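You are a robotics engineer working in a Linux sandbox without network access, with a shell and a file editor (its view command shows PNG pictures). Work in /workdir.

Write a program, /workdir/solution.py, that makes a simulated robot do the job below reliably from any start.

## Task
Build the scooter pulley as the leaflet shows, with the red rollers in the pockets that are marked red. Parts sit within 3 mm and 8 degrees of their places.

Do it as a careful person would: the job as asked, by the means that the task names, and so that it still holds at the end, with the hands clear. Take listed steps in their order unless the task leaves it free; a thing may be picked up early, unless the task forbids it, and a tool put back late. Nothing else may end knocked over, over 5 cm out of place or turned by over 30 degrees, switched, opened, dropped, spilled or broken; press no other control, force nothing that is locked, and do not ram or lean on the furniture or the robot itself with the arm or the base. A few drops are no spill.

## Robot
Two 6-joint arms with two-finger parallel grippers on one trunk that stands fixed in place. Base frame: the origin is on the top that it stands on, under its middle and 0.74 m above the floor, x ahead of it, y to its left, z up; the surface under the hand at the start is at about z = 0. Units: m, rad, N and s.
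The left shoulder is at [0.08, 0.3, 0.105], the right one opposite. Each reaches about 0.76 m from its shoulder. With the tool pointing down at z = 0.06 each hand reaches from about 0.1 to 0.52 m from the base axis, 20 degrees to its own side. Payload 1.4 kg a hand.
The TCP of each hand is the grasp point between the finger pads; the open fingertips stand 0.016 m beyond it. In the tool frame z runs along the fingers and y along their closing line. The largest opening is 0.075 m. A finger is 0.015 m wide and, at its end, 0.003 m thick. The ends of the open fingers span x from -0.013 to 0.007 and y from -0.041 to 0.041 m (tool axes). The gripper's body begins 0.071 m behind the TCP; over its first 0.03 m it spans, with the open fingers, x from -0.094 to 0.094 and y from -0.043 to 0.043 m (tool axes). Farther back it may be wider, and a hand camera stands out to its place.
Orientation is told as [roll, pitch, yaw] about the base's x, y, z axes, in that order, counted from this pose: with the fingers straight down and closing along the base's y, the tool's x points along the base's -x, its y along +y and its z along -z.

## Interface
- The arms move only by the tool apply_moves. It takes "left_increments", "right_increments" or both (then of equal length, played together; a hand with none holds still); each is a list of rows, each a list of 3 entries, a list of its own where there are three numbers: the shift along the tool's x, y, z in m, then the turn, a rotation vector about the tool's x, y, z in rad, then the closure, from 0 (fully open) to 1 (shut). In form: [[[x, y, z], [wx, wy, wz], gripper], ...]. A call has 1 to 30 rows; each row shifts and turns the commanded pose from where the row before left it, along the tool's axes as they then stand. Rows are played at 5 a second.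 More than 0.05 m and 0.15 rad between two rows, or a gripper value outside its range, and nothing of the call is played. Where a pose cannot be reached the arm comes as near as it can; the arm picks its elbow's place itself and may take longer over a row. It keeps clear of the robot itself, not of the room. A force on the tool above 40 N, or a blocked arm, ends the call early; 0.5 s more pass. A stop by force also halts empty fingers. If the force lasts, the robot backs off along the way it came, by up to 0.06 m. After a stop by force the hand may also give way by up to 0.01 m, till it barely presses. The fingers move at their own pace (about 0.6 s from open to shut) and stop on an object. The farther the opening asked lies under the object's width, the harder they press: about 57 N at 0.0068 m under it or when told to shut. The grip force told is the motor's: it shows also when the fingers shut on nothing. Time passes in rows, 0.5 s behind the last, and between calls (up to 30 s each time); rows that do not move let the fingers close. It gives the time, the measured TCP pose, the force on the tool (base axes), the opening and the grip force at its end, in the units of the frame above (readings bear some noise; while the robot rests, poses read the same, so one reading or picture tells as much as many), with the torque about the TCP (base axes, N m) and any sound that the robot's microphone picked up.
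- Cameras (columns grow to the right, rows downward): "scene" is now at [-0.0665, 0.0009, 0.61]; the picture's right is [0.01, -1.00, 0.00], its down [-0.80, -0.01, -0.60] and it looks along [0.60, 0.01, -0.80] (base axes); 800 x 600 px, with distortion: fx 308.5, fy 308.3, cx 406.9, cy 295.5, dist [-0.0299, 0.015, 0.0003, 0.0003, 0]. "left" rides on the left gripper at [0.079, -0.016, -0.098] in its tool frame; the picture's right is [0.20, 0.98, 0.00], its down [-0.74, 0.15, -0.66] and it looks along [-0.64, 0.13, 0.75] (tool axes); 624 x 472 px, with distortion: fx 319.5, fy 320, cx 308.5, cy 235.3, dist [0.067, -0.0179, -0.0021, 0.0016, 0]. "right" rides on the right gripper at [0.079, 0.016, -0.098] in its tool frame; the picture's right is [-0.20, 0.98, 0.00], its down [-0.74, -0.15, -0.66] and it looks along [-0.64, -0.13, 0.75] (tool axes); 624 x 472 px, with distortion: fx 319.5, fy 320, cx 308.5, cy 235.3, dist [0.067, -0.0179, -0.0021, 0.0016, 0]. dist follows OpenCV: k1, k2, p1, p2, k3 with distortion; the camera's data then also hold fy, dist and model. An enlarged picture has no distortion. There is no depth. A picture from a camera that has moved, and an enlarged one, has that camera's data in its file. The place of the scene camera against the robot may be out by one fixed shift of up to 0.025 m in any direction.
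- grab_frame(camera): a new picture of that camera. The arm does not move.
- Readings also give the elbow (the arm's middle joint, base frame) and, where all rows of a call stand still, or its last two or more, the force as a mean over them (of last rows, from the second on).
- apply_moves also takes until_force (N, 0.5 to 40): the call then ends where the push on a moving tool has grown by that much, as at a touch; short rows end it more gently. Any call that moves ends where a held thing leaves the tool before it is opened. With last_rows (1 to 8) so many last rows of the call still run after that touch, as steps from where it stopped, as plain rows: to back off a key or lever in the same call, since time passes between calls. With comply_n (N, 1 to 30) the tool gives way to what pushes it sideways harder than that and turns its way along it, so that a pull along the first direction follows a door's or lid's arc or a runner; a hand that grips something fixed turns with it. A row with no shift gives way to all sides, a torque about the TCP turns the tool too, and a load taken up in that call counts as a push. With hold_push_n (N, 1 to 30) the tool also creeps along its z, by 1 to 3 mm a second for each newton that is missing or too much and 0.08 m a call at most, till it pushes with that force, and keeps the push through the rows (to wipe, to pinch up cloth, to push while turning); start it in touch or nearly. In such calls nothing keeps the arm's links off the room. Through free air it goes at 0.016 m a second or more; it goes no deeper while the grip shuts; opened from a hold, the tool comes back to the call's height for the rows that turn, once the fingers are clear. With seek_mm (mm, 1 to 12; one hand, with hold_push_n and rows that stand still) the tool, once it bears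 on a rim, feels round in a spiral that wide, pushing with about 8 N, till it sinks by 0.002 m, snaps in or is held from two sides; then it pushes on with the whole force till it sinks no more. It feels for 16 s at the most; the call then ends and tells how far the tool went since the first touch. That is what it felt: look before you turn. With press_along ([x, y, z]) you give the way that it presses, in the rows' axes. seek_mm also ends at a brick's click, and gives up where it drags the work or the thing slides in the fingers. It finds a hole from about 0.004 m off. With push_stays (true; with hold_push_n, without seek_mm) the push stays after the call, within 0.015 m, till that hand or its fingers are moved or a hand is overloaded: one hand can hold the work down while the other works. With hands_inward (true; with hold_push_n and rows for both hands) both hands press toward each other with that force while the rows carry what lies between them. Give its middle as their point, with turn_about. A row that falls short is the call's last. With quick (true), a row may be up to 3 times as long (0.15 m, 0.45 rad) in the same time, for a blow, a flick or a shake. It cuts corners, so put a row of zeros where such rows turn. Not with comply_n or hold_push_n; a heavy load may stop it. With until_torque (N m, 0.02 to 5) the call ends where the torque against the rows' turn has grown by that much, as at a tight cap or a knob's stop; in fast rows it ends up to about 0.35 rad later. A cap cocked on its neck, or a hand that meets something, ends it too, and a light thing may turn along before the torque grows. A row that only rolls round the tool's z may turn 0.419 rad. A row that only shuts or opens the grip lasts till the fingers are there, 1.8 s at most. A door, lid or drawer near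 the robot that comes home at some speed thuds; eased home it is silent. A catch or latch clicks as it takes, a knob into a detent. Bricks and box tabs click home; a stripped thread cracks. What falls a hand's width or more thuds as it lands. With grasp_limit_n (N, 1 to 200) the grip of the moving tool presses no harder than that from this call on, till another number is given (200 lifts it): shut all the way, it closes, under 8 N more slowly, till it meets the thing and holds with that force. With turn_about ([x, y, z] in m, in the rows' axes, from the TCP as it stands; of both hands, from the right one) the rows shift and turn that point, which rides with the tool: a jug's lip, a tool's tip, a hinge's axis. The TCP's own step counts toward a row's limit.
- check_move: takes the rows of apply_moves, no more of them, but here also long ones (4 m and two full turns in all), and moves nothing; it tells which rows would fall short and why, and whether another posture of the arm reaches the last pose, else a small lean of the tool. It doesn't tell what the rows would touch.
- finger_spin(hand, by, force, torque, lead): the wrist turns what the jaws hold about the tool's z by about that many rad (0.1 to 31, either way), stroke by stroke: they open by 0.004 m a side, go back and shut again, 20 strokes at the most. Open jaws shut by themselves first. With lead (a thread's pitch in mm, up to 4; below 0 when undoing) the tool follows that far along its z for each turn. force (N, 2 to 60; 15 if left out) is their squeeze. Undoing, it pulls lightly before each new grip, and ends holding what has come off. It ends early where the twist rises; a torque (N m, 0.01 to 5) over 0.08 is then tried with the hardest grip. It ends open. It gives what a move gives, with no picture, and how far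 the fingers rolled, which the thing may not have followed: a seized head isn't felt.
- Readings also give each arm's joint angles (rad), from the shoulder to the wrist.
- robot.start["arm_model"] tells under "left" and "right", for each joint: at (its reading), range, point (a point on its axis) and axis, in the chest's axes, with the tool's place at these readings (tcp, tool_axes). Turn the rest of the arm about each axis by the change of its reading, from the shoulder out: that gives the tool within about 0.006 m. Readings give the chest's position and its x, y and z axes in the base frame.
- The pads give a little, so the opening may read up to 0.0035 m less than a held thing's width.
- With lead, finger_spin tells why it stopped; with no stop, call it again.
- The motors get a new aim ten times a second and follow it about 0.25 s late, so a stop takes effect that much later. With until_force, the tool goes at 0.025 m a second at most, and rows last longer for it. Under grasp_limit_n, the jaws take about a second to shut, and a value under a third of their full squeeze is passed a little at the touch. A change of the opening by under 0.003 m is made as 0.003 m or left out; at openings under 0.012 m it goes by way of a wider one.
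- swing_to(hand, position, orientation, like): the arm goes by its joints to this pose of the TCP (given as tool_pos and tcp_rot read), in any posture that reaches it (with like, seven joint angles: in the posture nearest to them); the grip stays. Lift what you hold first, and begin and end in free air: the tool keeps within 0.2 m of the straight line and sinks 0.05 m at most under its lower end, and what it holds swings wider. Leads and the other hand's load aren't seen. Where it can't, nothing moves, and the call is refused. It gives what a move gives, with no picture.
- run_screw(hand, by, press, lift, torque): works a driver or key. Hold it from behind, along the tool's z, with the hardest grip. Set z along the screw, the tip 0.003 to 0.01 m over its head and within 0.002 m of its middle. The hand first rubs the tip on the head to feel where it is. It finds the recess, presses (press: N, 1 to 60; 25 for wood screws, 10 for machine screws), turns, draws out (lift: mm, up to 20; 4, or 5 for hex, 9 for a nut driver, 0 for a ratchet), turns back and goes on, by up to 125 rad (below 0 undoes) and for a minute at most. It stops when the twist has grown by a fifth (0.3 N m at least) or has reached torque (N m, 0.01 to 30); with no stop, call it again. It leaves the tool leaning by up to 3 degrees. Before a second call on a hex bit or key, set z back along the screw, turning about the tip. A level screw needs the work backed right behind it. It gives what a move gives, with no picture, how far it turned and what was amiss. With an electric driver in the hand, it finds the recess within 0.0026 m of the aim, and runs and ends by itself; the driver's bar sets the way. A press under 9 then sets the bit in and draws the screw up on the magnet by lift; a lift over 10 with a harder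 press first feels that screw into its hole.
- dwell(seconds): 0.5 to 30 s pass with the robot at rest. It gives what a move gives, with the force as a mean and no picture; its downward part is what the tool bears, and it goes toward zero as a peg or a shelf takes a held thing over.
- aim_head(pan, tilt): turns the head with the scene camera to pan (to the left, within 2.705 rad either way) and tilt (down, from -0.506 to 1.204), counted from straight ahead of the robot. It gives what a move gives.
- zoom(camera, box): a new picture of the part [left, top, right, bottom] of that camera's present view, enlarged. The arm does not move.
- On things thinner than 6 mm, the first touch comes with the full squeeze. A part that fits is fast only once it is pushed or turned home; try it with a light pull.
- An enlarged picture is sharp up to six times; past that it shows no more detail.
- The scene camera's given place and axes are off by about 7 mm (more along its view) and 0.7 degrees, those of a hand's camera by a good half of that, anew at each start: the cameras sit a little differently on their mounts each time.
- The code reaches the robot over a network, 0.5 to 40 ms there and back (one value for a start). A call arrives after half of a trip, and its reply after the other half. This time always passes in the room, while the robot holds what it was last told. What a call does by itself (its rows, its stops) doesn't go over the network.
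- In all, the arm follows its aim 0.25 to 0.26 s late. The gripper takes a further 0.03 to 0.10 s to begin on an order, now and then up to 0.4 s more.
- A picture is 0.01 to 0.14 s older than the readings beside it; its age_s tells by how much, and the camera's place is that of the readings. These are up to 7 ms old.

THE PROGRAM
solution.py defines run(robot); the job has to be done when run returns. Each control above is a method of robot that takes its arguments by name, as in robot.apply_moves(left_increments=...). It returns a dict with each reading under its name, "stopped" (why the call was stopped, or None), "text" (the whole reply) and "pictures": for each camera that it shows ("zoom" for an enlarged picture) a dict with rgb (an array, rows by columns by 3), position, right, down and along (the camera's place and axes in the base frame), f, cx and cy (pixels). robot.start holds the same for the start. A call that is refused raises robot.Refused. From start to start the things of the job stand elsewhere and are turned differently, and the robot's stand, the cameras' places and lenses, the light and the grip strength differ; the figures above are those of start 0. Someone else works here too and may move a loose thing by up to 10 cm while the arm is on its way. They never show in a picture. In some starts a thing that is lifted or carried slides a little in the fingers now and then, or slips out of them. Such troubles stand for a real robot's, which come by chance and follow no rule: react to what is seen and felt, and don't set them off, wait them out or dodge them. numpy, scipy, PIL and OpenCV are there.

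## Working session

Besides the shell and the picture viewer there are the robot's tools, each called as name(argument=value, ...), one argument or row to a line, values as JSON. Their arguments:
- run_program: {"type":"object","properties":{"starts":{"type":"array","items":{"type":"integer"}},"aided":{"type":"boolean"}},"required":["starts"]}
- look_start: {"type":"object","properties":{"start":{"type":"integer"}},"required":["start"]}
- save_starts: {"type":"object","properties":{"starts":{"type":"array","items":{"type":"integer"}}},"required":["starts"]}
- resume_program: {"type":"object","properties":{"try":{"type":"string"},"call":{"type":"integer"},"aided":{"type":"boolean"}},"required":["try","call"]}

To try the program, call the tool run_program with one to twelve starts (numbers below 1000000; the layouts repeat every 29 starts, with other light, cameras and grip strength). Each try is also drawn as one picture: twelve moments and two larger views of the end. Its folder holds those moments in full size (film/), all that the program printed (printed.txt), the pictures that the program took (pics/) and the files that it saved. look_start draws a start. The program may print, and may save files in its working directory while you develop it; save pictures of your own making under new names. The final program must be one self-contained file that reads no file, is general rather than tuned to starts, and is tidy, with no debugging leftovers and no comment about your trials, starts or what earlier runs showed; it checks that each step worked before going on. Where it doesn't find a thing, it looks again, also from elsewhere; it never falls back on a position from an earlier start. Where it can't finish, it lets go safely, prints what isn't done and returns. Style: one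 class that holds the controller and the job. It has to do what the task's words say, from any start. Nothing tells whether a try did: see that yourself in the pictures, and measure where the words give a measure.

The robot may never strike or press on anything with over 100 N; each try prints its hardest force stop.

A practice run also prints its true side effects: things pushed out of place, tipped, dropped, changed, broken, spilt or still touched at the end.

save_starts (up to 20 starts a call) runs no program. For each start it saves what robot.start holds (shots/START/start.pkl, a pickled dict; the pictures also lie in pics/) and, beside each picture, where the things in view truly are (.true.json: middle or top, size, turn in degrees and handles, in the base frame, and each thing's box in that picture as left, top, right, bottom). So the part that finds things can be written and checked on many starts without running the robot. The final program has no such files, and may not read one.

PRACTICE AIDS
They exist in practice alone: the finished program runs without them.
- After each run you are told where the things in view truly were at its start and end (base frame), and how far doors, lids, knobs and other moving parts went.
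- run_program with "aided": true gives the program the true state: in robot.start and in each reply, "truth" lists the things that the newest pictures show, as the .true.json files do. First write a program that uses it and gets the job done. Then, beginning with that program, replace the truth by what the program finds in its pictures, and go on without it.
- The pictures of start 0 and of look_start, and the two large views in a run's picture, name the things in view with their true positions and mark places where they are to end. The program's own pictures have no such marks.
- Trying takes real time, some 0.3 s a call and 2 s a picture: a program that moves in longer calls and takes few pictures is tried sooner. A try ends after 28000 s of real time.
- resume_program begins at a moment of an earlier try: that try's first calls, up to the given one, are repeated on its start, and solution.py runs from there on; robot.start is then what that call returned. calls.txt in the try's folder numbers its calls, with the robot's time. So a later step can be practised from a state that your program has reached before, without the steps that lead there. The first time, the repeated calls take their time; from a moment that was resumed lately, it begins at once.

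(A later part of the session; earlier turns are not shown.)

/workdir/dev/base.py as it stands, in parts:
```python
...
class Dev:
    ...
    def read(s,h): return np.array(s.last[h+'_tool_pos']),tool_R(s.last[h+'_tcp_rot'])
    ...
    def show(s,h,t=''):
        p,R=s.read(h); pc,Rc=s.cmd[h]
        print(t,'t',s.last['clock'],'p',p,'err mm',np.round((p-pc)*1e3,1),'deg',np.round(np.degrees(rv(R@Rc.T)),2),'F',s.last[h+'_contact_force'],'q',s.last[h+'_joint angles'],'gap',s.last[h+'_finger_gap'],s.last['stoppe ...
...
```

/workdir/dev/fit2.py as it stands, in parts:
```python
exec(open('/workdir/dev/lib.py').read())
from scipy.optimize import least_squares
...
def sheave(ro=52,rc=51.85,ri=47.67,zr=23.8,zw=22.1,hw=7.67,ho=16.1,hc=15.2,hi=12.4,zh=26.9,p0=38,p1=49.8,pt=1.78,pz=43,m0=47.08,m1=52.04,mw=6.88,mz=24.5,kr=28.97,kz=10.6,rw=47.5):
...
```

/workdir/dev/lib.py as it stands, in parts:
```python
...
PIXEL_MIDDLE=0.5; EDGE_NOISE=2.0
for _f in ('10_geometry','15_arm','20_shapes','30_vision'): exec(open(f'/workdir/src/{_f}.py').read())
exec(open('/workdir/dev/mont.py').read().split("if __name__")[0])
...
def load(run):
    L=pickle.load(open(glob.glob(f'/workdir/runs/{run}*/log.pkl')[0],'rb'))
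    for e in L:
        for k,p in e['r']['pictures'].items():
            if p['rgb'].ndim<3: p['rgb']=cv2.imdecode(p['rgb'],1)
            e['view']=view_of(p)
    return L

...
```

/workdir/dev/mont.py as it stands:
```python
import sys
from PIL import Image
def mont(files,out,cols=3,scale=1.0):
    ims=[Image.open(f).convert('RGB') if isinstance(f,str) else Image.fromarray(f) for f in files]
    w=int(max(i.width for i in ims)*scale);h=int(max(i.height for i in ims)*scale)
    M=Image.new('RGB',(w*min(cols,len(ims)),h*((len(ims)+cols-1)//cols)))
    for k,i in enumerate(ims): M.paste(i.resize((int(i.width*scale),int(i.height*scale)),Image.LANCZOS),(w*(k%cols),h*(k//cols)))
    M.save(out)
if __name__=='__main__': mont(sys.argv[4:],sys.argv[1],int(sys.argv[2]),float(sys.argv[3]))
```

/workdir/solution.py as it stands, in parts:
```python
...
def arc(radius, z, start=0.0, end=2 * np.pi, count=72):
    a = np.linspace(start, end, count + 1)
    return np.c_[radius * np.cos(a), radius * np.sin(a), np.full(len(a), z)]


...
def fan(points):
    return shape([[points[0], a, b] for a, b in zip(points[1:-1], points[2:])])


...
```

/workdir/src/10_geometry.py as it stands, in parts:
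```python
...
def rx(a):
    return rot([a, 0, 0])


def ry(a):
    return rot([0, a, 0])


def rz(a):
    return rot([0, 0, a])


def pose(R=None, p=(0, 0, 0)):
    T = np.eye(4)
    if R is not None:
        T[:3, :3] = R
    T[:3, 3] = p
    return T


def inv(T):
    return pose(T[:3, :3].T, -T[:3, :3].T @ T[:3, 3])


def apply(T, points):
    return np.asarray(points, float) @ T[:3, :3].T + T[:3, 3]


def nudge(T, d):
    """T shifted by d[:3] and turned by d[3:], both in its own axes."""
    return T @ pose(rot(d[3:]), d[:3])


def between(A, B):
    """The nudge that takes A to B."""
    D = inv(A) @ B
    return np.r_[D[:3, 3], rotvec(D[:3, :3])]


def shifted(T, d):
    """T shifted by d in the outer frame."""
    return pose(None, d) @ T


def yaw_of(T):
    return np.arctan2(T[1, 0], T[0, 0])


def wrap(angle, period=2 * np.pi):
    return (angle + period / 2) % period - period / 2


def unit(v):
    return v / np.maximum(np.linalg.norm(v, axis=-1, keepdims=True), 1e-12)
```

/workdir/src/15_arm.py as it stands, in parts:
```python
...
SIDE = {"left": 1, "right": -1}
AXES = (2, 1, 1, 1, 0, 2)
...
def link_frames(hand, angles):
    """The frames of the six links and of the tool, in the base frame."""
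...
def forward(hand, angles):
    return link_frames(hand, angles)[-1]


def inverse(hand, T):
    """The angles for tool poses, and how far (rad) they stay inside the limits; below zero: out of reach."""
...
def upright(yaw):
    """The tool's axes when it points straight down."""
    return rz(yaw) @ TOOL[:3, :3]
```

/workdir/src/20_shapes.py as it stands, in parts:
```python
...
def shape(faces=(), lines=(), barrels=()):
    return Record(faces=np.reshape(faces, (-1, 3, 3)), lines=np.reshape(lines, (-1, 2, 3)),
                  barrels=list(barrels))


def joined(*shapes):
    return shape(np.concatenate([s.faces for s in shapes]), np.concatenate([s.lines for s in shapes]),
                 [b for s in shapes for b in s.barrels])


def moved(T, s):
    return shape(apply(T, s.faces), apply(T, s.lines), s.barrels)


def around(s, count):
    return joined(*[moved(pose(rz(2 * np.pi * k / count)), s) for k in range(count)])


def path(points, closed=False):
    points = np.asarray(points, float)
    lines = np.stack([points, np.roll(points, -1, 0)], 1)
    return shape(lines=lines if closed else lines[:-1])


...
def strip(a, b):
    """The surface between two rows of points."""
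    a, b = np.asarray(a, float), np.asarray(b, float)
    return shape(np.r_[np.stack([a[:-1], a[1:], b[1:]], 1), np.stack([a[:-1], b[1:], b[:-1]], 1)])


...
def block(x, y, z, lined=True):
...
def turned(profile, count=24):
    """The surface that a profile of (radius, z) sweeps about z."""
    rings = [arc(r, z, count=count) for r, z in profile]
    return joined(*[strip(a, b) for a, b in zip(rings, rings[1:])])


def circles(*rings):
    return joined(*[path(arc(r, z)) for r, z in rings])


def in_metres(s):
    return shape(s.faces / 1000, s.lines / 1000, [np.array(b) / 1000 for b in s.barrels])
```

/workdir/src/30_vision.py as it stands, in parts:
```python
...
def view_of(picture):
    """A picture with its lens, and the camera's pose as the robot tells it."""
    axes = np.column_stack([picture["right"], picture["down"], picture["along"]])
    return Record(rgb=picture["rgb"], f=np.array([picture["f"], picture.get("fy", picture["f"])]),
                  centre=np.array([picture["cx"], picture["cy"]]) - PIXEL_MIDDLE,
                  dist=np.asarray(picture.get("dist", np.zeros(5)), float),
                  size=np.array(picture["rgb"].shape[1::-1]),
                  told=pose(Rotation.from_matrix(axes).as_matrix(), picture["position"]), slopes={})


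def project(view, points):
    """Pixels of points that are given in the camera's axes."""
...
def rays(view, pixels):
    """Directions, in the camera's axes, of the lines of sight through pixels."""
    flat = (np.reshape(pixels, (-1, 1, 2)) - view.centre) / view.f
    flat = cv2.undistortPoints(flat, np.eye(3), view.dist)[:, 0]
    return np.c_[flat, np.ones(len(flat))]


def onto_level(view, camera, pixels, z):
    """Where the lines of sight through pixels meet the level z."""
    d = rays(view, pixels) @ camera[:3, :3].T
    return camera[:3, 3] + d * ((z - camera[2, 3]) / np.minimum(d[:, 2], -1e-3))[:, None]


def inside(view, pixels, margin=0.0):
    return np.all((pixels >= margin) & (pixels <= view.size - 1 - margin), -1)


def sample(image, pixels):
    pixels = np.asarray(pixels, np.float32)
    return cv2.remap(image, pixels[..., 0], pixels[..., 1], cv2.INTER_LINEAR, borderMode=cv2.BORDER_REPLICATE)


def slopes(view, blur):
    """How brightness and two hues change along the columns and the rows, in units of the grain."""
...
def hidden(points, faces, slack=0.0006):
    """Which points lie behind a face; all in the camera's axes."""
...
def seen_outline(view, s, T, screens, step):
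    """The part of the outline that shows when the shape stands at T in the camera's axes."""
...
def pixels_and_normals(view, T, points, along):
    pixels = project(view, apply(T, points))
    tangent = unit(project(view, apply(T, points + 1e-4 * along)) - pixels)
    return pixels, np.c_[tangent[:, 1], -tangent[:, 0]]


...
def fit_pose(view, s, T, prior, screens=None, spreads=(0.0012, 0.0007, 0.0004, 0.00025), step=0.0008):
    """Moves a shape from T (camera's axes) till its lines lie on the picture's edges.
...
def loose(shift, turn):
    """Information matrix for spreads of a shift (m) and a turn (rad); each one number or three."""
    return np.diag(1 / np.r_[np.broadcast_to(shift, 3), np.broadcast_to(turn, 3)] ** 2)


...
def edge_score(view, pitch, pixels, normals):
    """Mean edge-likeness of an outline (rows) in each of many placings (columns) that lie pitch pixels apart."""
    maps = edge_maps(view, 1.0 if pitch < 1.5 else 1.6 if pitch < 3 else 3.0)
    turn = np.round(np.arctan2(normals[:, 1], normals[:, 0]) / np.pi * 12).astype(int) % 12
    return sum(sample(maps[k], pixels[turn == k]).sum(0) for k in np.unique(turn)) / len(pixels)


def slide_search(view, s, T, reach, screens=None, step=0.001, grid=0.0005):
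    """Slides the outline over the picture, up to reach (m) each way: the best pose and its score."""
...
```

View /workdir/pics/m1.png

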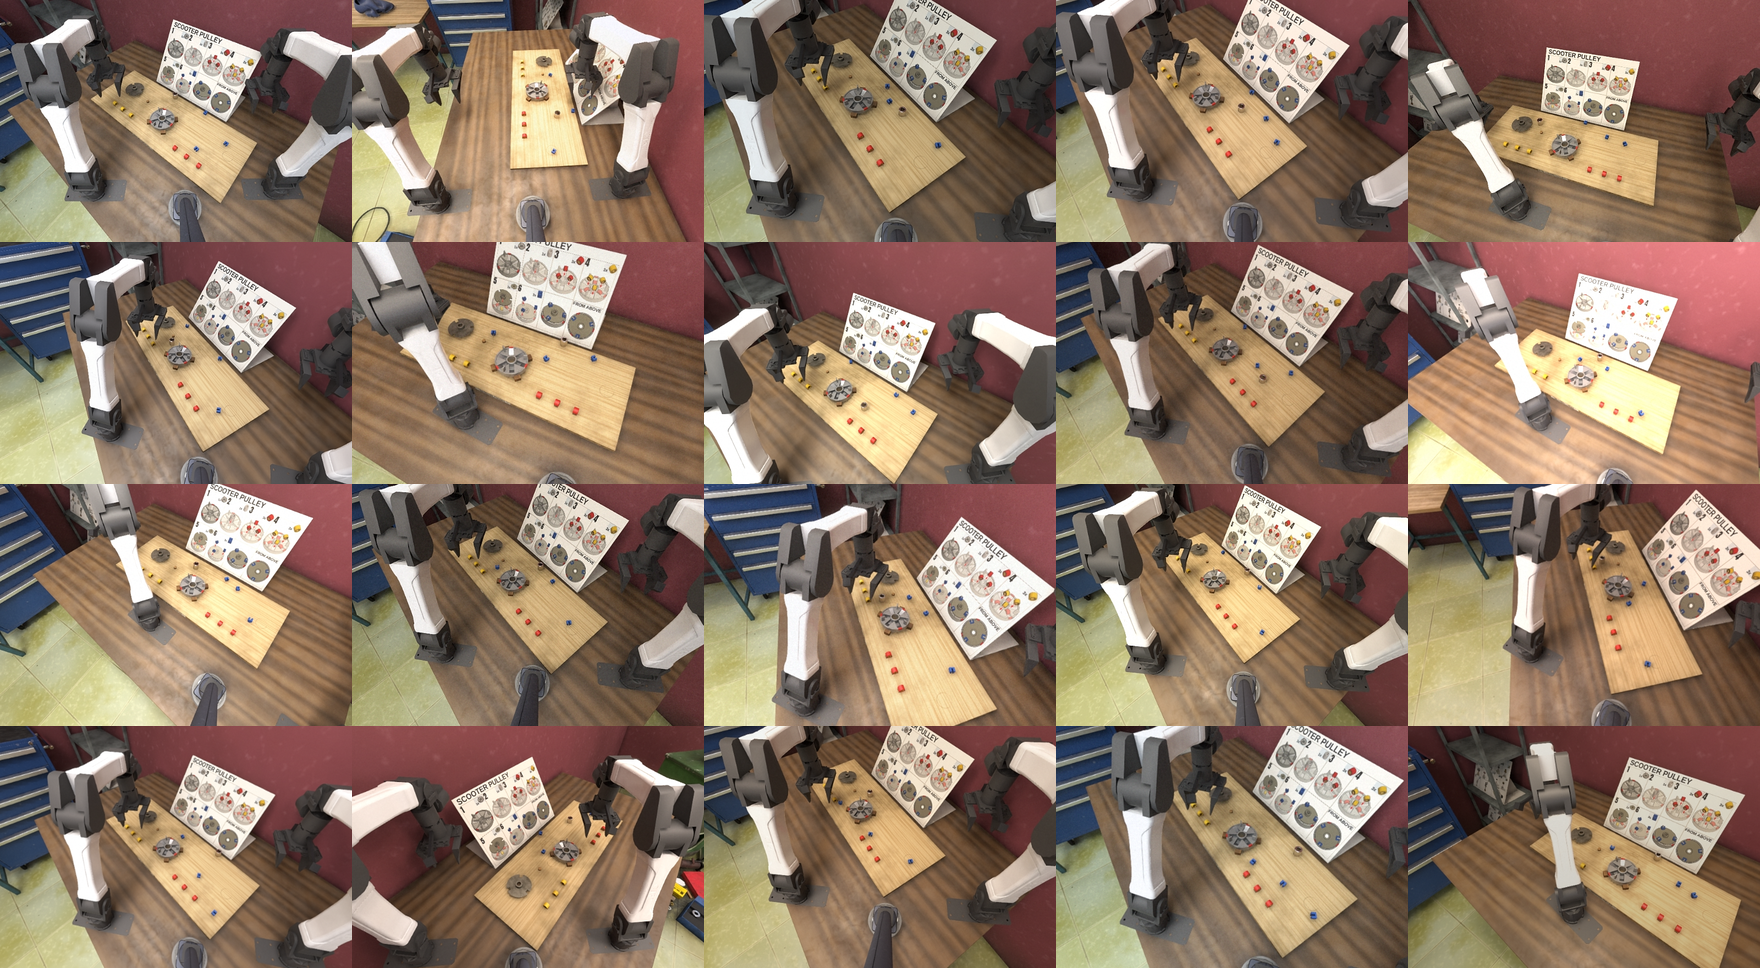

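```bash
cd /workdir && df -h . | tail -1 && ls runs/007_start0/pics | head -4 && head -5 runs/007_start0/calls.txt && cat > src/00_header.py <<'EOF'
"""Builds the scooter pulley: boss, red rollers, yellow rollers, ramp plate, guide shoes.

The scene camera maps the board. A hand camera then fits edge models of the parts, of the sheave
and of the fingers to its pictures: that calibrates the arm, guides each grasp and each insertion,
and checks the result.
"""
from types import SimpleNamespace as Record

import cv2
import numpy as np
from scipy.optimize import least_squares
from scipy.spatial.transform import Rotation

PIXEL_MIDDLE = 0.5
EDGE_NOISE = 2.0
BOARD_TOP = 0.015
UP = np.array([0.0, 0.0, 1.0])


EOF
cat > src/25_parts.py <<'EOF'
# ---------------------------------------------------------------- the things of the job (sizes in mm)

def sheave_shape(marked=()):
    """Pockets lie at multiples of 60 degrees, posts at 30, 150 and 270 degrees."""
    half, top = 7.62, 22.09
    corner = np.array([46.9, half, top])
    wedge = np.array([corner, [half * np.sqrt(3), half, top], rz(np.pi / 3) @ (corner * [1, -1, 1])])
    sector = joined(path(wedge), strip(wedge, wedge * [1, 1, 0.2]), fan(np.r_[wedge[1:2], arc(47.63, top, 0.16, 0.887, 4)]),
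                    path([[28.95, -half, 10.48], [28.95, half, 10.48]]))
    post = moved(pose(rz(np.pi / 6)), block((38, 49.65), (-1.83, 1.83), (top, 43)))
    mark = path([[46.98, -6.87, 24.41], [52, -6.87, 24.41], [52, 6.87, 24.41], [46.98, 6.87, 24.41]], True)
    rim = []
    for k in range(6):
        start, end = 0.166 * (k in marked), np.pi / 3 - 0.166 * ((k + 1) % 6 in marked)
        piece = [path(arc(r, 23.74, start, end, 12)) for r in (47.63, 51.8)] + [mark] * (k in marked)
        rim.append(moved(pose(rz(k * np.pi / 3)), joined(*piece)))
    wall = turned([(51.8, 4), (51.8, 23.74), (47.63, 23.74), (47.63, top)])
    hub = joined(turned([(16.1, 4), (16.1, 26.3), (15.44, 27.16), (12.37, 27.16), (12.37, 4)], 16),
                 circles((15.44, 27.16), (12.37, 27.16)))
    return in_metres(joined(around(sector, 6), around(post, 3), wall, hub, *rim))


def roller_shape():
    profile = [(0, -7), (8.25, -7), (9, -6.25), (9, 6.25), (8.25, 7), (0, 7)]
    return in_metres(joined(turned(profile, 16), shape(barrels=[profile])))


def boss_shape():
    profile = [(7.76, -14), (11.04, -14), (12, -13.2), (12, 13.2), (11.04, 14), (7.76, 14)]
    return in_metres(joined(turned(profile + profile[:1], 16), circles(*profile[:2], *profile[4:]),
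                            shape(barrels=[profile[1:5]])))


def plate_shape():
    radius, half, root = 46, 5.6, 33.6
    start = np.arcsin(half / radius)
    low = np.r_[[[radius * np.cos(start), -half, 0], [root, -half, 0], [root, half, 0]],
                arc(radius, 0, start, 2 * np.pi / 3 - start, 24)]
    high = low + [0, 0, 3]
    coarse = np.r_[0:3, 3:28:4]
    following = [rz(2 * np.pi / 3) @ high[1]]
    third = joined(path(low), path(high), strip(low[coarse], high[coarse]),
                   fan(np.r_[[[0, 0, 3]], high[1:3], following]), fan(np.r_[high[coarse[2:]], following]))
    hub = [(13, 3), (13, 14.3), (12.1, 15), (7.3, 15), (7.3, 0)]
    return in_metres(joined(around(third, 3), turned(hub, 16), circles(hub[0], hub[2], hub[3]), shape(barrels=[hub[:2]])))


def shoe_shape():
    """The opening faces +x, and the narrower foot is at the bottom."""
    pieces = []
    for half, bottom, top in ((8, -2.5, 7.5), (5.05, -7.5, -2.5)):
        side = np.array([[-6.5, half, bottom], [6.5, half, bottom], [6.5, 2.5, bottom], [-3, 2.5, bottom]])
        low = np.r_[side, side[::-1] * [1, -1, 1]]
        high = low + [0, 0, top - bottom]
        pieces += [path(low, True), shape(lines=np.stack([low, high], 1))] + [path(high, True)] * (top > 0)
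        pieces += [block(x, y, (bottom, top), lined=False) for x, y in
                   (((-6.5, -3), (-half, half)), ((-3, 6.5), (2.5, half)), ((-3, 6.5), (-half, -2.5)))]
    return in_metres(joined(*pieces))


def fingers_shape(gap):
    """Both fingers in the tool's frame, at a gap given in metres."""
    corners = np.array([[2, -0.2, 16], [-11.2, 0.05, 15.5], [-46.7, 1.55, -26], [2.2, 1.77, -33],
                        [2, 2.84, 16], [2.1, 7.57, -11.2], [2.2, 16.4, -33]]) + [0, 500 * gap, 0]
    pieces = []
    for side in (1, -1):
        tip, heel, back, root, outer_tip, knee, outer_root = corners * [1, side, 1]
        pieces += [path([root, tip, heel, back]), path([tip, outer_tip, knee, outer_root]), fan([root, tip, heel, back]),
                   fan([root, tip, outer_tip, knee, outer_root]), fan([back, heel, outer_tip, knee, outer_root])]
    return in_metres(joined(*pieces, block((-95, 8), (-62, 62), (-110, -40), lined=False)))


BOARD_HALF = np.array([0.36, 0.14])
BOARD = path(BOARD_HALF[[0, 1, 1]] * [[-1, -1, 0], [1, -1, 0], [1, 1, 0], [-1, 1, 0]], True)
LEAFLET = in_metres(path([[-210, -96, 0], [210, -96, 0], [210, 52, 265], [-210, 52, 265]], True))


def spins(count, flips=1):
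    return np.array([pose(rz(2 * np.pi * k / count) @ rx(np.pi * j)) for j in range(flips) for k in range(count)])


def rest(R, height, turns):
    """A way to lie on a level: the part's axes, the height of its origin and the yaws that look different."""
    return Record(R=R, height=height / 1000, yaws=np.radians(turns))


ROLLER_RESTS = [rest(rx(np.pi / 2), 9, range(0, 180, 15)), rest(np.eye(3), 7, [0])]
SHOE_RESTS = [rest(R, height, range(0, 360, 15)) for R, height in (
    (np.eye(3), 7.5), (ry(np.pi / 2), 6.5), (ry(-np.pi / 2), 6.5), (rx(np.pi / 2), 8), (rx(-np.pi / 2), 8), (rx(np.pi), 7.5))]

# alike: the turns that leave the part as it is; size: the radius of a ball round it.
BOSS = Record(name="boss", count=1, shape=boss_shape(), colour=None, alike=spins(24, 2), size=0.018,
              rests=[rest(np.eye(3), 14, [0]), rest(rx(np.pi / 2), 12, range(0, 180, 12))])
RED = Record(name="red roller", count=3, shape=roller_shape(), colour="red", alike=spins(36, 2), size=0.011,
             rests=ROLLER_RESTS)
YELLOW = Record(**{**vars(RED), "name": "yellow roller", "colour": "yellow"})
PLATE = Record(name="ramp plate", count=1, shape=plate_shape(), colour=None, alike=spins(3), size=0.046,
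               rests=[rest(np.eye(3), 7, range(0, 120, 6))])
SHOE = Record(name="guide shoe", count=3, shape=shoe_shape(), colour="blue", alike=spins(1), size=0.012,
              rests=SHOE_RESTS)
KINDS = (BOSS, RED, YELLOW, PLATE, SHOE)


EOF
cat > src/40_finding.py <<'EOF'
# ---------------------------------------------------------------- finding things in a picture
# view.camera is the camera's pose in the room, view.screens are the faces known to stand in the way.

def colour_mask(view, colour):
    if colour not in view.slopes:
        r, g, b = np.moveaxis(np.log(cv2.GaussianBlur(view.rgb.astype(np.float32), (0, 0), 0.7) + 10), -1, 0)
        if colour == "red":
            mask = (r - g > 0.62) & (g - b < 0.55 * (r - g))
        elif colour == "yellow":
            mask = (g - b > 0.78) & (r - g < 0.45 * (g - b))
        else:
            mask = (b - r > 0.42) & (b - g > 0.2)
        view.slopes[colour] = mask.astype(np.uint8)
    return view.slopes[colour]


def painted(view, faces):
    """The pixels that faces, given in the camera's axes, cover."""
    mask = np.zeros(view.rgb.shape[:2], np.uint8)
    corners = np.round(16 * project(view, faces[(faces[:, :, 2] > 0.005).all(1)])).astype(np.int32)
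    for triangle in corners:
        cv2.fillConvexPoly(mask, triangle, 1, shift=4)
    return mask


def colour_match(view, kind, T):
    """How well, from 0 to 1, a part at T (camera's axes) and the patch of its colour cover each other."""
    body = painted(view, apply(T, kind.shape.faces))
    near = cv2.dilate(body, np.ones((3, 3), np.uint8), iterations=int(0.003 * view.f[0] / T[2, 3]) + 1)
    rows, columns = np.nonzero(near)
    pick = slice(None, None, len(rows) // 1500 + 1)
    rows, columns = rows[pick], columns[pick]
    if len(rows) < 10:
        return 0.0
    coloured, covered = colour_mask(view, kind.colour)[rows, columns] > 0, body[rows, columns] > 0
    front = unit(rays(view, np.c_[columns, rows])) * (np.linalg.norm(T[:3, 3]) - 0.3 * kind.size)
    shown = coloured | ~hidden(front, view.screens)
    return (coloured & covered).sum() / max(((coloured | covered) & shown).sum(), 1)


def level_prior(T, shift=0.01, height=0.002, tilt=0.01, yaw=0.3):
    """Information, for nudges of T (room's axes), that it stays on its level."""
    turn = np.kron(np.eye(2), T[:3, :3])
    return turn.T @ loose([shift, shift, height], [tilt, tilt, yaw]) @ turn


def level_search(view, s, T, reach, step):
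    """Shifts a shape on its level (room's axes), up to reach each way: the best score and its pose."""
    into = inv(view.camera)
    points, along = seen_outline(view, s, into @ T, view.screens, step)
    if len(points) < 12:
        return 0.0, T
    scale = view.f[0] / (into @ T)[2, 3]
    grid = max(1.2 / scale, 0.0007)
    line = np.arange(-reach, reach + grid / 2, grid)
    shifts = np.stack(np.meshgrid(line, line, [0]), -1).reshape(-1, 3)
    pixels, normals = pixels_and_normals(view, into @ T, points, along)
    flow = np.stack([project(view, apply(into @ shifted(T, d), points)) - pixels for d in 1e-3 * np.eye(3)], 1) / 1e-3
    score = edge_score(view, grid * scale, pixels[:, None] + shifts @ flow, normals)
    return float(score.max()), shifted(T, shifts[np.argmax(score)])


def fit_in_room(view, s, T, prior, coarse=0.0012):
    """fit_pose for a pose in the room's axes; the result also holds the pose in the camera's axes."""
    seen = inv(view.camera) @ T
    step = max(0.0008, 1.5 * seen[2, 3] / view.f[0])
    fit = fit_pose(view, s, seen, prior, view.screens, np.geomspace(coarse, 0.00022, 4 + (coarse > 0.0015)), step)
    fit.seen, fit.T = fit.T, view.camera @ fit.T
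    return fit


def best_fit(view, s, guesses, reach, keep=3, **level):
    """Fits of the guesses whose outlines suit the picture best after a search on their level."""
    step = max(0.0012, np.ptp(s.faces[..., 0]) / 30)
    ranked = sorted((level_search(view, s, T, reach, step) for T in guesses), key=lambda found: -found[0])
    return [fit_in_room(view, s, T, level_prior(T, **level), 0.0016) for _, T in ranked[:keep]]


def rate(view, kind, fit):
    """Gives a fit its quality: from its edges and, for coloured parts, from its colour."""
    fit.quality = fit.share
    if kind.colour and fit.count:
        fit.quality = np.sqrt(fit.share) * colour_match(view, kind, fit.seen) ** 2
    return fit


def spot(view, kind, pixel, level=BOARD_TOP, rests=None):
    """The best fit of a part that lies, in any of its ways, on a level at about this pixel."""
    fits = []
    for way in rests or kind.rests:
        middle = onto_level(view, view.camera, pixel, level + way.height)[0]
        guesses = [pose(rz(yaw) @ way.R, middle) for yaw in way.yaws]
        for fit in best_fit(view, kind.shape, guesses, 0.003 if kind.colour else 0.012, height=0.003):
            rate(view, kind, fit).quality -= 0.04 * (way is not kind.rests[0])
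            fits.append(fit)
    return max(fits, key=lambda fit: fit.quality)


def on_board(board, points, margin=0.0):
    return np.all(np.abs(apply(inv(board), points)[..., :2]) < BOARD_HALF + margin, -1)


def from_above(view, image, middle, reach, grid):
    """An image as it lies on the level of middle: the cells' places and what they show."""
    line = np.arange(-reach, reach, grid)
    places = middle + np.stack(np.meshgrid(line, line, [0]), -1)[:, :, 0]
    there = apply(inv(view.camera), places)
    pixels = project(view, there)
    return places, sample(image, pixels), inside(view, pixels) & (there[..., 2] > 0.5 * np.abs(there[..., :2]).max(-1))


def peaks(places, score, apart, count):
    """The places of the highest scores that lie some cells apart."""
    top = (score == cv2.dilate(score, np.ones((2 * apart + 1,) * 2, np.uint8))) & (score > 0)
    return places[top][np.argsort(-score[top])[:count]]


def grey_discs(view, level, count):
    """Places where something grey, of the size of the sheave or the plate, has light wood round it."""
    grid = 0.004
    wood = view.rgb[..., 1].astype(np.float32) - view.rgb[..., 2]
    places, wood, shown = from_above(view, wood, np.array([0.3, 0, level]), 0.7, grid)
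    middle = cv2.filter2D(wood, -1, (lambda disc: disc / disc.sum())(cv2.circle(np.zeros((21, 21)), (10, 10), 10, 1, -1)))
    wood = cv2.blur(wood, (5, 5))
    ring = [np.roll(wood, tuple(np.round(d[:2]).astype(int)), (0, 1)) for d in arc(0.072 / grid, 0, count=12)[1:]]
    return peaks(places, (np.percentile(ring, 35, axis=0) - middle).astype(np.float32) * shown, 10, count)


def candidates(view, kind, board):
    """Pixels at which such a part may lie on or beside the board."""
    into = inv(view.camera)
    if kind is PLATE:
        places = grey_discs(view, BOARD_TOP + 0.008, 3)
    elif kind is BOSS:
        gx, gy = slopes(view, 1.0)
        busy = np.sqrt((gx ** 2 + gy ** 2).sum(-1))
        places, busy, shown = from_above(view, cv2.blur(busy, (3, 3)), board[:3, 3] + 0.02 * UP, 0.4, 0.0015)
        places = peaks(places, cv2.GaussianBlur(busy * shown * on_board(board, places, -0.004), (0, 0), 5), 8, 8)
    else:
        _, _, stats, middles = cv2.connectedComponentsWithStats(
            cv2.morphologyEx(colour_mask(view, kind.colour), cv2.MORPH_CLOSE, np.ones((5, 5), np.uint8)))
        places = onto_level(view, view.camera, stats[:, :2] + (stats[:, 2:4] - 1) / 2, BOARD_TOP + 0.008)
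        area = stats[:, 4] * (apply(into, places)[:, 2] / view.f[0] / kind.size) ** 2
        places = places[(area > 0.5) & (area < 5)]
    return project(view, apply(into, places[on_board(board, places, 0.0)]))


def marked_pockets(view, seen):
    """Which of the six pockets have a red mark on the rim."""
    marks = apply(seen, arc(0.0495, 0.0244, count=6)[:6])
    r, g, _ = sample(cv2.blur(np.log(view.rgb.astype(np.float32) + 10), (3, 3)), project(view, marks)[None])[0].T
    return [k for k in range(6) if r[k] - g[k] > np.min(r - g) + 0.4]


def find_board(view, sheave):
    """The board's pose; its fixture holds the sheave a little off its middle."""
    guesses = [pose(rz(yaw), sheave[:3, 3]) @ pose(None, [0, 0.02, 0]) for yaw in np.radians(np.arange(0, 360, 1.5))]
    _, T = max((level_search(view, BOARD, T, 0.005, 0.012) for T in guesses), key=lambda found: found[0])
    return fit_in_room(view, BOARD, T, level_prior(T, height=0.003), 0.006)


def find_leaflet(view, board):
    """The pose of the leaflet's stand, which is behind the board."""
    guesses = [board @ pose(rz(yaw), [x, 0.26, -BOARD_TOP]) for x in np.arange(-0.2, 0.21, 0.04) for yaw in (-0.04, 0, 0.04)]
    _, T = max((level_search(view, LEAFLET, T, 0.025, 0.01) for T in guesses), key=lambda found: found[0])
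    return fit_in_room(view, LEAFLET, T, level_prior(T, height=0.003), 0.006)


EOF
python - <<'EOF'
s=open('/workdir/dev/lib.py').read()
s=s.replace("for _f in ('10_geometry','15_arm','20_shapes','30_vision'): exec(open(f'/workdir/src/{_f}.py').read())","for _f in sorted(glob.glob('/workdir/src/*.py')): exec(compile(open(_f).read(),_f,'exec'))")
s+='''
def shot(s):
    st=pickle.load(open(f'/workdir/shots/{s}/start.pkl','rb'));return st,json.load(open(f'/workdir/shots/{s}/pics/000_scene.true.json'))['things']
'''
open('/workdir/dev/lib.py','w').write(s)
s=open('/workdir/src/30_vision.py').read()
s=s.replace('''    return Record(rgb=picture["rgb"], f=np.array([picture["f"], picture.get("fy", picture["f"])]),''','''    told = pose(Rotation.from_matrix(axes).as_matrix(), picture["position"])
    return Record(rgb=picture["rgb"], f=np.array([picture["f"], picture.get("fy", picture["f"])]),''').replace('''told=pose(Rotation.from_matrix(axes).as_matrix(), picture["position"]), slopes={})''','''told=told, camera=told, screens=np.zeros((0, 3, 3)), slopes={})''')
open('/workdir/src/30_vision.py','w').write(s)
EOF
cat > dev/t1.py <<'EOF'
exec(open('/workdir/dev/lib.py').read())
import time
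for s in range(20):
    st,th=shot(s);TT={t['name']:t for t in th};v=view_of(st['pictures']['scene']);t0=time.time()
    P=grey_discs(v,0.035,5);d=np.linalg.norm(P[:,:2]-TT['pulley sheave']['centre'][:2],axis=1);k=np.argmin(d)
    SH=sheave_shape()
    f=max(best_fit(v,SH,[pose(rz(y),np.r_[P[k,:2],BOARD_TOP]) for y in np.radians(range(0,120,6))],0.012,height=.02),key=lambda f:f.share)
    # true height from the board for this offline test
    W=pose(rz(np.radians(TT['pulley board']['yaw'])),TT['pulley board']['centre'][:2]+[.015])
    T,_=slide_search(v,BOARD,inv(v.told)@W,.04,step=.005);T=fit_pose(v,BOARD,T,loose(.02,.02),spreads=(.008,.004,.002),step=.005).T
    S=v.told@T@pose(None,[0,-.02,0]);v.camera=shifted(v.told,(BOARD_TOP-S[2,3])*UP);S[2,3]=BOARD_TOP
    t1=time.time();b=find_board(v,S);t2=time.time();l=find_leaflet(v,b.T);t3=time.time()
    sh=S[:2,3]-TT['pulley sheave']['centre'][:2]
    print(s,k,(d[k]*1e3).round(),'shift',(sh*1e3).round(),'board',((b.T[:2,3]-sh-TT['pulley board']['centre'][:2])*1e3).round(),np.degrees(wrap(yaw_of(b.T)-yaw_of(W))).round(1),round(b.share,2),'leaf',((l.T[:2,3]-sh-TT['leaflet']['centre'][:2])*1e3).round(),np.degrees(wrap(yaw_of(l.T)-np.radians(TT['leaflet']['yaw']))).round(1),round(l.share,2),np.round([t1-t0,t2-t1,t3-t2],1))
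EOF
python dev/t1.py
```

```text
/dev/vda        252G  1.7G   80G   2% /
000_left.json
000_left.png
000_right.json
000_right.png
1 2.2 s apply_moves
2 2.9 s apply_moves
3 3.0 s zoom
4 3.0 s zoom
5 3.1 s zoom
0 0 25.0 shift [21. -7.] board [1. 0.] 1.5 0.81 leaf [5. 4.] 2.1 0.86 [0.3 0.1 0. ]
1 2 26.0 shift [-11. -17.] board [ 0. -0.] -0.6 0.85 leaf [-9. 12.] -0.6 0.45 [0.2 0.1 0. ]
2 0 23.0 shift [ 12. -12.] board [-0. -0.] 0.1 0.75 leaf [ 3. -1.] 0.5 0.89 [0.2 0.1 0. ]
3 0 14.0 shift [-8.  5.] board [-0. -0.] 0.4 0.76 leaf [3. 1.] 1.3 0.9 [0.2 0.1 0. ]Traceback (most recent call last):
  File "/workdir/dev/t1.py", line 14, in <module>
    print(s,k,(d[k]*1e3).round(),'shift',(sh*1e3).round(),'board',((b.T[:2,3]-sh-TT['pulley board']['centre'][:2])*1e3).round(),np.degrees(wrap(yaw_of(b.T)-yaw_of(W))).round(1),round(b.share,2),'leaf',((l.T[:2,3]-sh-TT['leaflet']['centre'][:2])*1e3).round(),np.degrees(wrap(yaw_of(l.T)-np.radians(TT['leaflet']['yaw']))).round(1),round(l.share,2),np.round([t1-t0,t2-t1,t3-t2],1))
                                                                                                                                                                                                                        ~~^^^^^^^^^^^
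KeyError: 'leaflet'
```

```bash
cd /workdir && sed -i "s/TT={t\['name'\]:t for t in th};/TT={t['name']:t for t in th};TT.setdefault('leaflet',TT['pulley board']);/" dev/t1.py && python dev/t1.py
```

```text
0 0 25.0 shift [21. -7.] board [1. 0.] 1.5 0.81 leaf [5. 4.] 2.1 0.86 [0.3 0.2 0. ]
1 2 26.0 shift [-11. -17.] board [ 0. -0.] -0.6 0.85 leaf [-9. 12.] -0.6 0.45 [0.2 0.2 0. ]
2 0 23.0 shift [ 12. -12.] board [-0. -0.] 0.1 0.75 leaf [ 3. -1.] 0.5 0.89 [0.2 0.2 0.1]
3 0 14.0 shift [-8.  5.] board [-0. -0.] 0.4 0.76 leaf [3. 1.] 1.3 0.9 [0.2 0.2 0. ]
4 1 18.0 shift [11. -2.] board [-0.  1.] -0.6 0.76 leaf [257.  -6.] 0.1 0.88 [0.2 0.2 0. ]
5 0 18.0 shift [19. -3.] board [ 0. -0.] 0.7 0.79 leaf [3. 1.] 0.9 0.9 [0.2 0.1 0. ]
6 0 15.0 shift [-7.  6.] board [-1. -0.] -0.4 0.66 leaf [-4. -1.] 0.2 0.86 [0.2 0.2 0.1]
7 0 22.0 shift [-15.  -8.] board [1. 0.] -0.3 0.75 leaf [1. 0.] 0.0 0.9 [0.2 0.1 0. ]
8 0 28.0 shift [ -2. -18.] board [-0.  0.] -0.3 0.76 leaf [ 0. -1.] 0.3 0.88 [0.2 0.2 0. ]
9 0 15.0 shift [ 1. 11.] board [0. 0.] 0.0 0.72 leaf [256.  -9.] 0.2 0.89 [0.2 0.2 0. ]
10 0 10.0 shift [-4. 14.] board [ 0. -0.] -0.2 0.74 leaf [261. -29.] 0.3 0.89 [0.2 0.2 0. ]
11 0 19.0 shift [-7. 18.] board [-0.  0.] -0.1 0.79 leaf [ 2. -0.] 0.7 0.88 [0.2 0.2 0. ]
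12 0 20.0 shift [-24.   8.] board [-0. -0.] 0.8 0.72 leaf [2. 1.] 1.2 0.88 [0.2 0.2 0.1]
13 0 19.0 shift [ 18. -10.] board [0. 0.] -0.5 0.77 leaf [ 2. -1.] -0.1 0.89 [0.2 0.2 0. ]
14 0 18.0 shift [-15.  15.] board [ 1. -1.] 0.1 0.75 leaf [3. 1.] 0.6 0.86 [0.2 0.2 0.1]
15 0 4.0 shift [-3. -1.] board [1. 0.] -0.2 0.79 leaf [1. 0.] 0.3 0.89 [0.2 0.1 0. ]
16 0 15.0 shift [-3. 16.] board [0. 0.] 0.7 0.77 leaf [-0.  1.] 0.5 0.9 [0.2 0.1 0. ]
17 0 15.0 shift [ 2. 14.] board [-0. -1.] -0.0 0.78 leaf [1. 1.] 0.4 0.89 [0.2 0.1 0. ]
18 1 22.0 shift [ 3. -1.] board [0. 1.] -0.4 0.58 leaf [-16. -20.] -0.0 0.88 [0.2 0.2 0.1]
19 2 30.0 shift [15.  4.] board [-0.  0.] -0.0 0.74 leaf [255.  28.] 0.8 0.88 [0.2 0.2 0. ]
```

```bash
cd /workdir && cat > src/50_room.py <<'EOF'
# ---------------------------------------------------------------- where the hand truly is
# arm.errors: six joint offsets, six sags per N m, a nudge of the tool and a shift of the arm's foot.

ERROR_SPREADS = np.r_[0.03, 0.012, 0.012, 0.04, 0.04, 0.04, 0.001, 0.002, 0.002, 0.01, 0.01, 0.01,
                      0.004, 0.002, 0.002, 0.008, 0.008, 0.008, 0.02, 0.02, 0.002]
MASSES = ((1, [0, 0, 0.13], 1.47), (2, [0.12, 0, 0.055], 0.98), (3, [0.03, 0, -0.06], 0.47),
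          (4, [0, 0, -0.03], 0.4), (5, [0, 0, -0.09], 0.6))


def joint_errors(arm, angles):
    frames = link_frames(arm.name, angles)
    loads = np.zeros(np.shape(angles))
    for link, middle, mass in MASSES:
        at = frames[link][..., :3, :] @ np.r_[middle, 1]
        for k, T in enumerate(frames[:link + 1]):
            loads[..., k] += (np.cross(at - T[..., :3, 3], -9.81 * mass * UP) * T[..., :3, AXES[k]]).sum(-1)
    return arm.errors[:6] + loads * arm.errors[6:12]


def tool_at(arm, angles):
    """The tool's pose in the room when the joints read these angles."""
    T = forward(arm.name, angles + joint_errors(arm, angles))
    return shifted(nudge(T, arm.errors[12:18]), arm.errors[18:])


def angles_for(arm, T):
    """The readings that put the tool at T in the room, and how far they stay inside the limits."""
    true, room = inverse(arm.name, shifted(T, -arm.errors[18:]) @ inv(nudge(np.eye(4), arm.errors[12:18])))
    angles = true - joint_errors(arm, true - arm.errors[:6])
    return angles, np.minimum(room + 0.05, inverse(arm.name, forward(arm.name, angles))[1])


def calibrated(arm, sights, sheave):
    """The errors that best explain sights of the sheave: pairs of readings and of its pose in the camera."""
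    angles = np.array([a for a, _ in sights])

    def misses(errors):
        tools = tool_at(Record(name=arm.name, errors=errors), angles)
        miss = np.array([between(sheave, T @ arm.eye @ seen) for T, (_, seen) in zip(tools, sights)])
        return np.r_[(miss / np.repeat([0.0005, 0.003], 3)).ravel(), errors / ERROR_SPREADS]

    return least_squares(misses, arm.errors, x_scale=ERROR_SPREADS, loss="soft_l1", f_scale=3).x


def lifted(hand, angles, height, tilt=2.0):
    """The angles with the TCP straight above; the tool tilts outward (rad/m), which keeps it in reach."""
    T = forward(hand, angles)
    T[..., :3, :3] = forward(hand, angles - [0, tilt * height, 0, 0, 0, 0])[..., :3, :3]
    return inverse(hand, shifted(T, height * UP))[0]


# ---------------------------------------------------------------- keeping clear
# The robot is a set of balls (x, y, z, radius); small things are upright pillars (x, y, top, radius).

LINK_BALLS = ((1, [[0, 0, z, 0.04] for z in (0.06, 0.11, 0.16, 0.21)]),
              (2, [[0, 0, 0, 0.055], [0.04, 0, 0.05, 0.045]] + [[x, 0, 0.06, 0.04] for x in (0.1, 0.15, 0.2)]),
              (3, [[0, 0, 0, 0.048], [0.06, 0, -0.03, 0.042], [0.065, 0, -0.074, 0.045], [0, 0, -0.074, 0.044]]))
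FINGER_BALLS = np.array([[0.5, 1.5, 14.5, 1.5], [-4.6, 1.5, 14.3, 1.5], [-9.7, 1.5, 14, 1.5], [-0.5, 2.3, 5, 2.5],
                         [-9, 2.3, 5, 2.5], [-17, 2.3, 5, 2.5], [-1.5, 3.5, -7, 3.5], [-14, 3.5, -7, 3.5],
                         [-26, 3.5, -7, 3.5], [-4, 7, -24, 7], [-20, 7, -24, 7], [-37, 7, -24, 7], [-62, 9, -41, 8]])


def hand_balls(hand, gap):
    """The balls of the hand in the tool's frame, the fingers first."""
    finger = FINGER_BALLS + [0, 500 * gap, 0, 0]
    body = np.array([[x, max(500 * gap + 10, 28), -58, 19] for x in (-76, -44, -10)])
    rest_of_it = [[-76, 0, -60, 19], [-10, 0, -60, 19], [-44, 0, -90, 36], [-44, 0, -125, 36],
                  [20, -6 * SIDE[hand], -92, 14], [52, -12 * SIDE[hand], -100, 14], [88, -18 * SIDE[hand], -108, 26]]
    return np.r_[finger, finger * [1, -1, 1, 1], body, body * [1, -1, 1, 1], rest_of_it] / 1000


def carried(T, balls):
    """Balls as they ride with poses T."""
    balls = np.asarray(balls, float)
    middles = balls[:, :3] @ np.swapaxes(T[..., :3, :3], -1, -2) + T[..., None, :3, 3]
    return np.concatenate([middles, np.broadcast_to(balls[:, 3:], middles.shape[:-1] + (1,))], -1)


def arm_balls(arm, angles, gap):
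    """The balls of the links and those of the hand, in the room."""
    frames = link_frames(arm.name, angles + arm.errors[:6])
    links = [carried(shifted(frames[link], arm.errors[18:]), balls) for link, balls in LINK_BALLS]
    return np.concatenate(links, -2), carried(tool_at(arm, angles), hand_balls(arm.name, gap))


def off_balls(balls, others):
    apart = np.linalg.norm(balls[..., :, None, :3] - others[..., None, :, :3], axis=-1)
    return (apart - balls[..., :, None, 3] - others[..., None, :, 3]).min((-1, -2))


def off_pillars(balls, pillars):
    d = balls[..., None, :3] - pillars[:, :3]
    beside, above = np.hypot(d[..., 0], d[..., 1]) - pillars[:, 3], d[..., 2]
    apart = np.where((beside > 0) & (above > 0), np.hypot(beside, above), np.maximum(beside, above))
    return (apart - balls[..., None, 3]).min((-1, -2))


def off_leaflet(balls, leaflet):
    """Clearance from the leaflet's stand and from the wall behind it."""
    x, y, z = np.moveaxis(apply(inv(leaflet), balls[..., :3]), -1, 0)
    out = np.stack([np.abs(x) - 0.21, z - 0.265, 0.488 * z - 0.873 * (y + 0.096)])
    stand = np.linalg.norm(np.maximum(out, 0), axis=0) + np.minimum(out.max(0), 0)
    return (np.minimum(stand, 0.11 - y) - balls[..., 3]).min(-1) - 0.005


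def pillars_round(radius, start, count, top, size):
    return np.c_[arc(radius, top, start, start + 2 * np.pi, count)[1:], np.full(count, size)] / 1000


SHEAVE_PILLARS = np.r_[[[0, 0, 0.0225, 0.052], [0, 0, 0.028, 0.016]], pillars_round(40.5, np.pi / 6, 3, 43, 3),
                       pillars_round(47, np.pi / 6, 3, 43, 3)]
BOARD_PILLARS = np.r_[pillars_round(60, np.pi / 4, 4, 14, 12) - [0, 0.02, 0, 0], [[-0.135, 0.025, 0.008, 0.007]]]


def part_pillars(kind, T):
    if kind is PLATE:
        return carried(T, [[0, 0, 0.003, 0.046], [0, 0, 0.015, 0.013]])
    corners = kind.shape.faces.reshape(-1, 3) @ T[:3, :3].T
    return np.r_[T[:3, 3] + corners[:, 2].max() * UP, np.hypot(*corners[:, :2].T).max()][None]


def eased(count):
    """Shares of the way, row by row, for a move that starts and ends gently."""
    return (1 - np.cos(np.pi * np.arange(1, count + 1) / count))[:, None] / 2


def curve(start, via, end, shares):
    """Angles on the parabola that runs from start through via to end."""
    return start + shares * (end - start) + 4 * shares * (1 - shares) * (via - (start + end) / 2)[..., None, :]


def paced(hand, start, end, stride, via=None):
    """The fewest rows of angles from start to end in which no step is longer than stride or turns too far."""
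    via = (start + end) / 2 if via is None else via
    for count in range(2, 200):
        angles = curve(start, via, end, eased(count))
        T = forward(hand, np.r_[[start], angles])
        turns = np.arccos(np.clip(((T[1:, :3, :3] * T[:-1, :3, :3]).sum((1, 2)) - 1) / 2, -1, 1))
        if np.linalg.norm(np.diff(T[:, :3, 3], axis=0), axis=1).max() < stride and turns.max() < 0.14:
            break
    return angles


EOF
cat > src/55_grasps.py <<'EOF'
# ---------------------------------------------------------------- grasps and seats

FINGERTIP = np.array([-0.0046, 0, 0.0158])
PITCHES = np.radians(np.arange(-42, 43, 7))


def grasp(yaw, pitch, tip):
    """The tool's pose over an upright part, with the middle of the fingertips at tip."""
    R = upright(yaw) @ ry(pitch)
    return pose(R, tip - R @ FINGERTIP)


def grasps_of(kind):
    """The tool's poses in a part's frame, but for the turns that leave the part as it is."""
    if kind in (RED, YELLOW):
        return np.array([pose(rx(np.pi / 2)) @ grasp(0, 0, np.zeros(3))])
    yaws, height = ((np.radians(range(0, 120, 12)), 0.008) if kind is PLATE else
                    ([0, np.pi], 0.0005) if kind is SHOE else ([0], 0.004))
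    return np.array([grasp(yaw, pitch, (height + 0.004 * abs(pitch)) * UP) @ pose(None, [0, 0, 0.003 * abs(pitch)])
                     for yaw in yaws for pitch in PITCHES])


def seat(T, entry, release, home, slack):
    """A place on the sheave. The part comes down on T; heights of its origin (mm) where it enters, where
    it is let go and where it ends; slack: the errors (mm, degrees) that still let it in, in the seat's axes."""
    return Record(T=T, entry=entry / 1000, release=release / 1000, home=home / 1000,
                  slack=np.r_[np.array(slack[:2]) / 1000, np.radians(slack[2:])])


EOF
python - <<'EOF'
exec(open('/workdir/dev/lib.py').read())
L=load('005')
import collections
print(collections.Counter(e['tag'] for e in L))
EOF
cat dev/e3.py
```

```text
Counter({'stair0': 37, 'stair1': 37, 'stair2': 37, 'stair3': 37, 'stair4': 37, 'stair5': 37, 'approach': 10, 'slow': 10, 'dither': 10, 'dwell': 3, '': 1})
def run(robot):
    d=Dev(robot); h='left'; rng=np.random.default_rng(0)
    try:
      for P in ([0.336,0.086,0.09],):
        T0=pose(upright(-0.6),P); d.move(h,T0); a0=inverse(h,T0)[0]
        # single joint staircases
        for j in range(6):
            st=0.002 if j<3 else 0.003
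            seq=np.r_[np.arange(1,13),np.arange(11,-13,-1),0]*st
            for x in seq:
                a=a0.copy();a[j]+=x;d.play(h,[forward(h,a)],tag=f'stair{j}')
        sg=np.array([1,1,1,-1,1,1])
        for k in range(10):
            T=shifted(T0,rng.normal(size=3)*0.002); a=inverse(h,T)[0]
            d.play(h,list(forward(h,a-np.array([.5,1,1,.66,.33,0,0])[:,None]*sg*0.035)),tag='approach'); print('A',d.err(h).round(2))
        for k in range(10):
            T=shifted(T0,rng.normal(size=3)*0.002); a=inverse(h,T)[0]
            d.play(h,list(forward(h,a-np.array([.5,1,1,.7,.45,.3,.2,.12,.06,0,0])[:,None]*sg*0.035)),tag='slow'); print('S',d.err(h).round(2))
        for k in range(10):
            T=shifted(T0,rng.normal(size=3)*0.002); a=inverse(h,T)[0]
            amp=np.linspace(1,0.1,20)*(-1.)**np.arange(20)
            d.play(h,list(forward(h,a+np.r_[amp,0][:,None]*sg*0.02)),tag='dither'); print('D',d.err(h).round(2))
        for k in range(3):
            d.call('dwell','dwell',seconds=2); print('W',d.err(h).round(2))
    finally: d.save()
```

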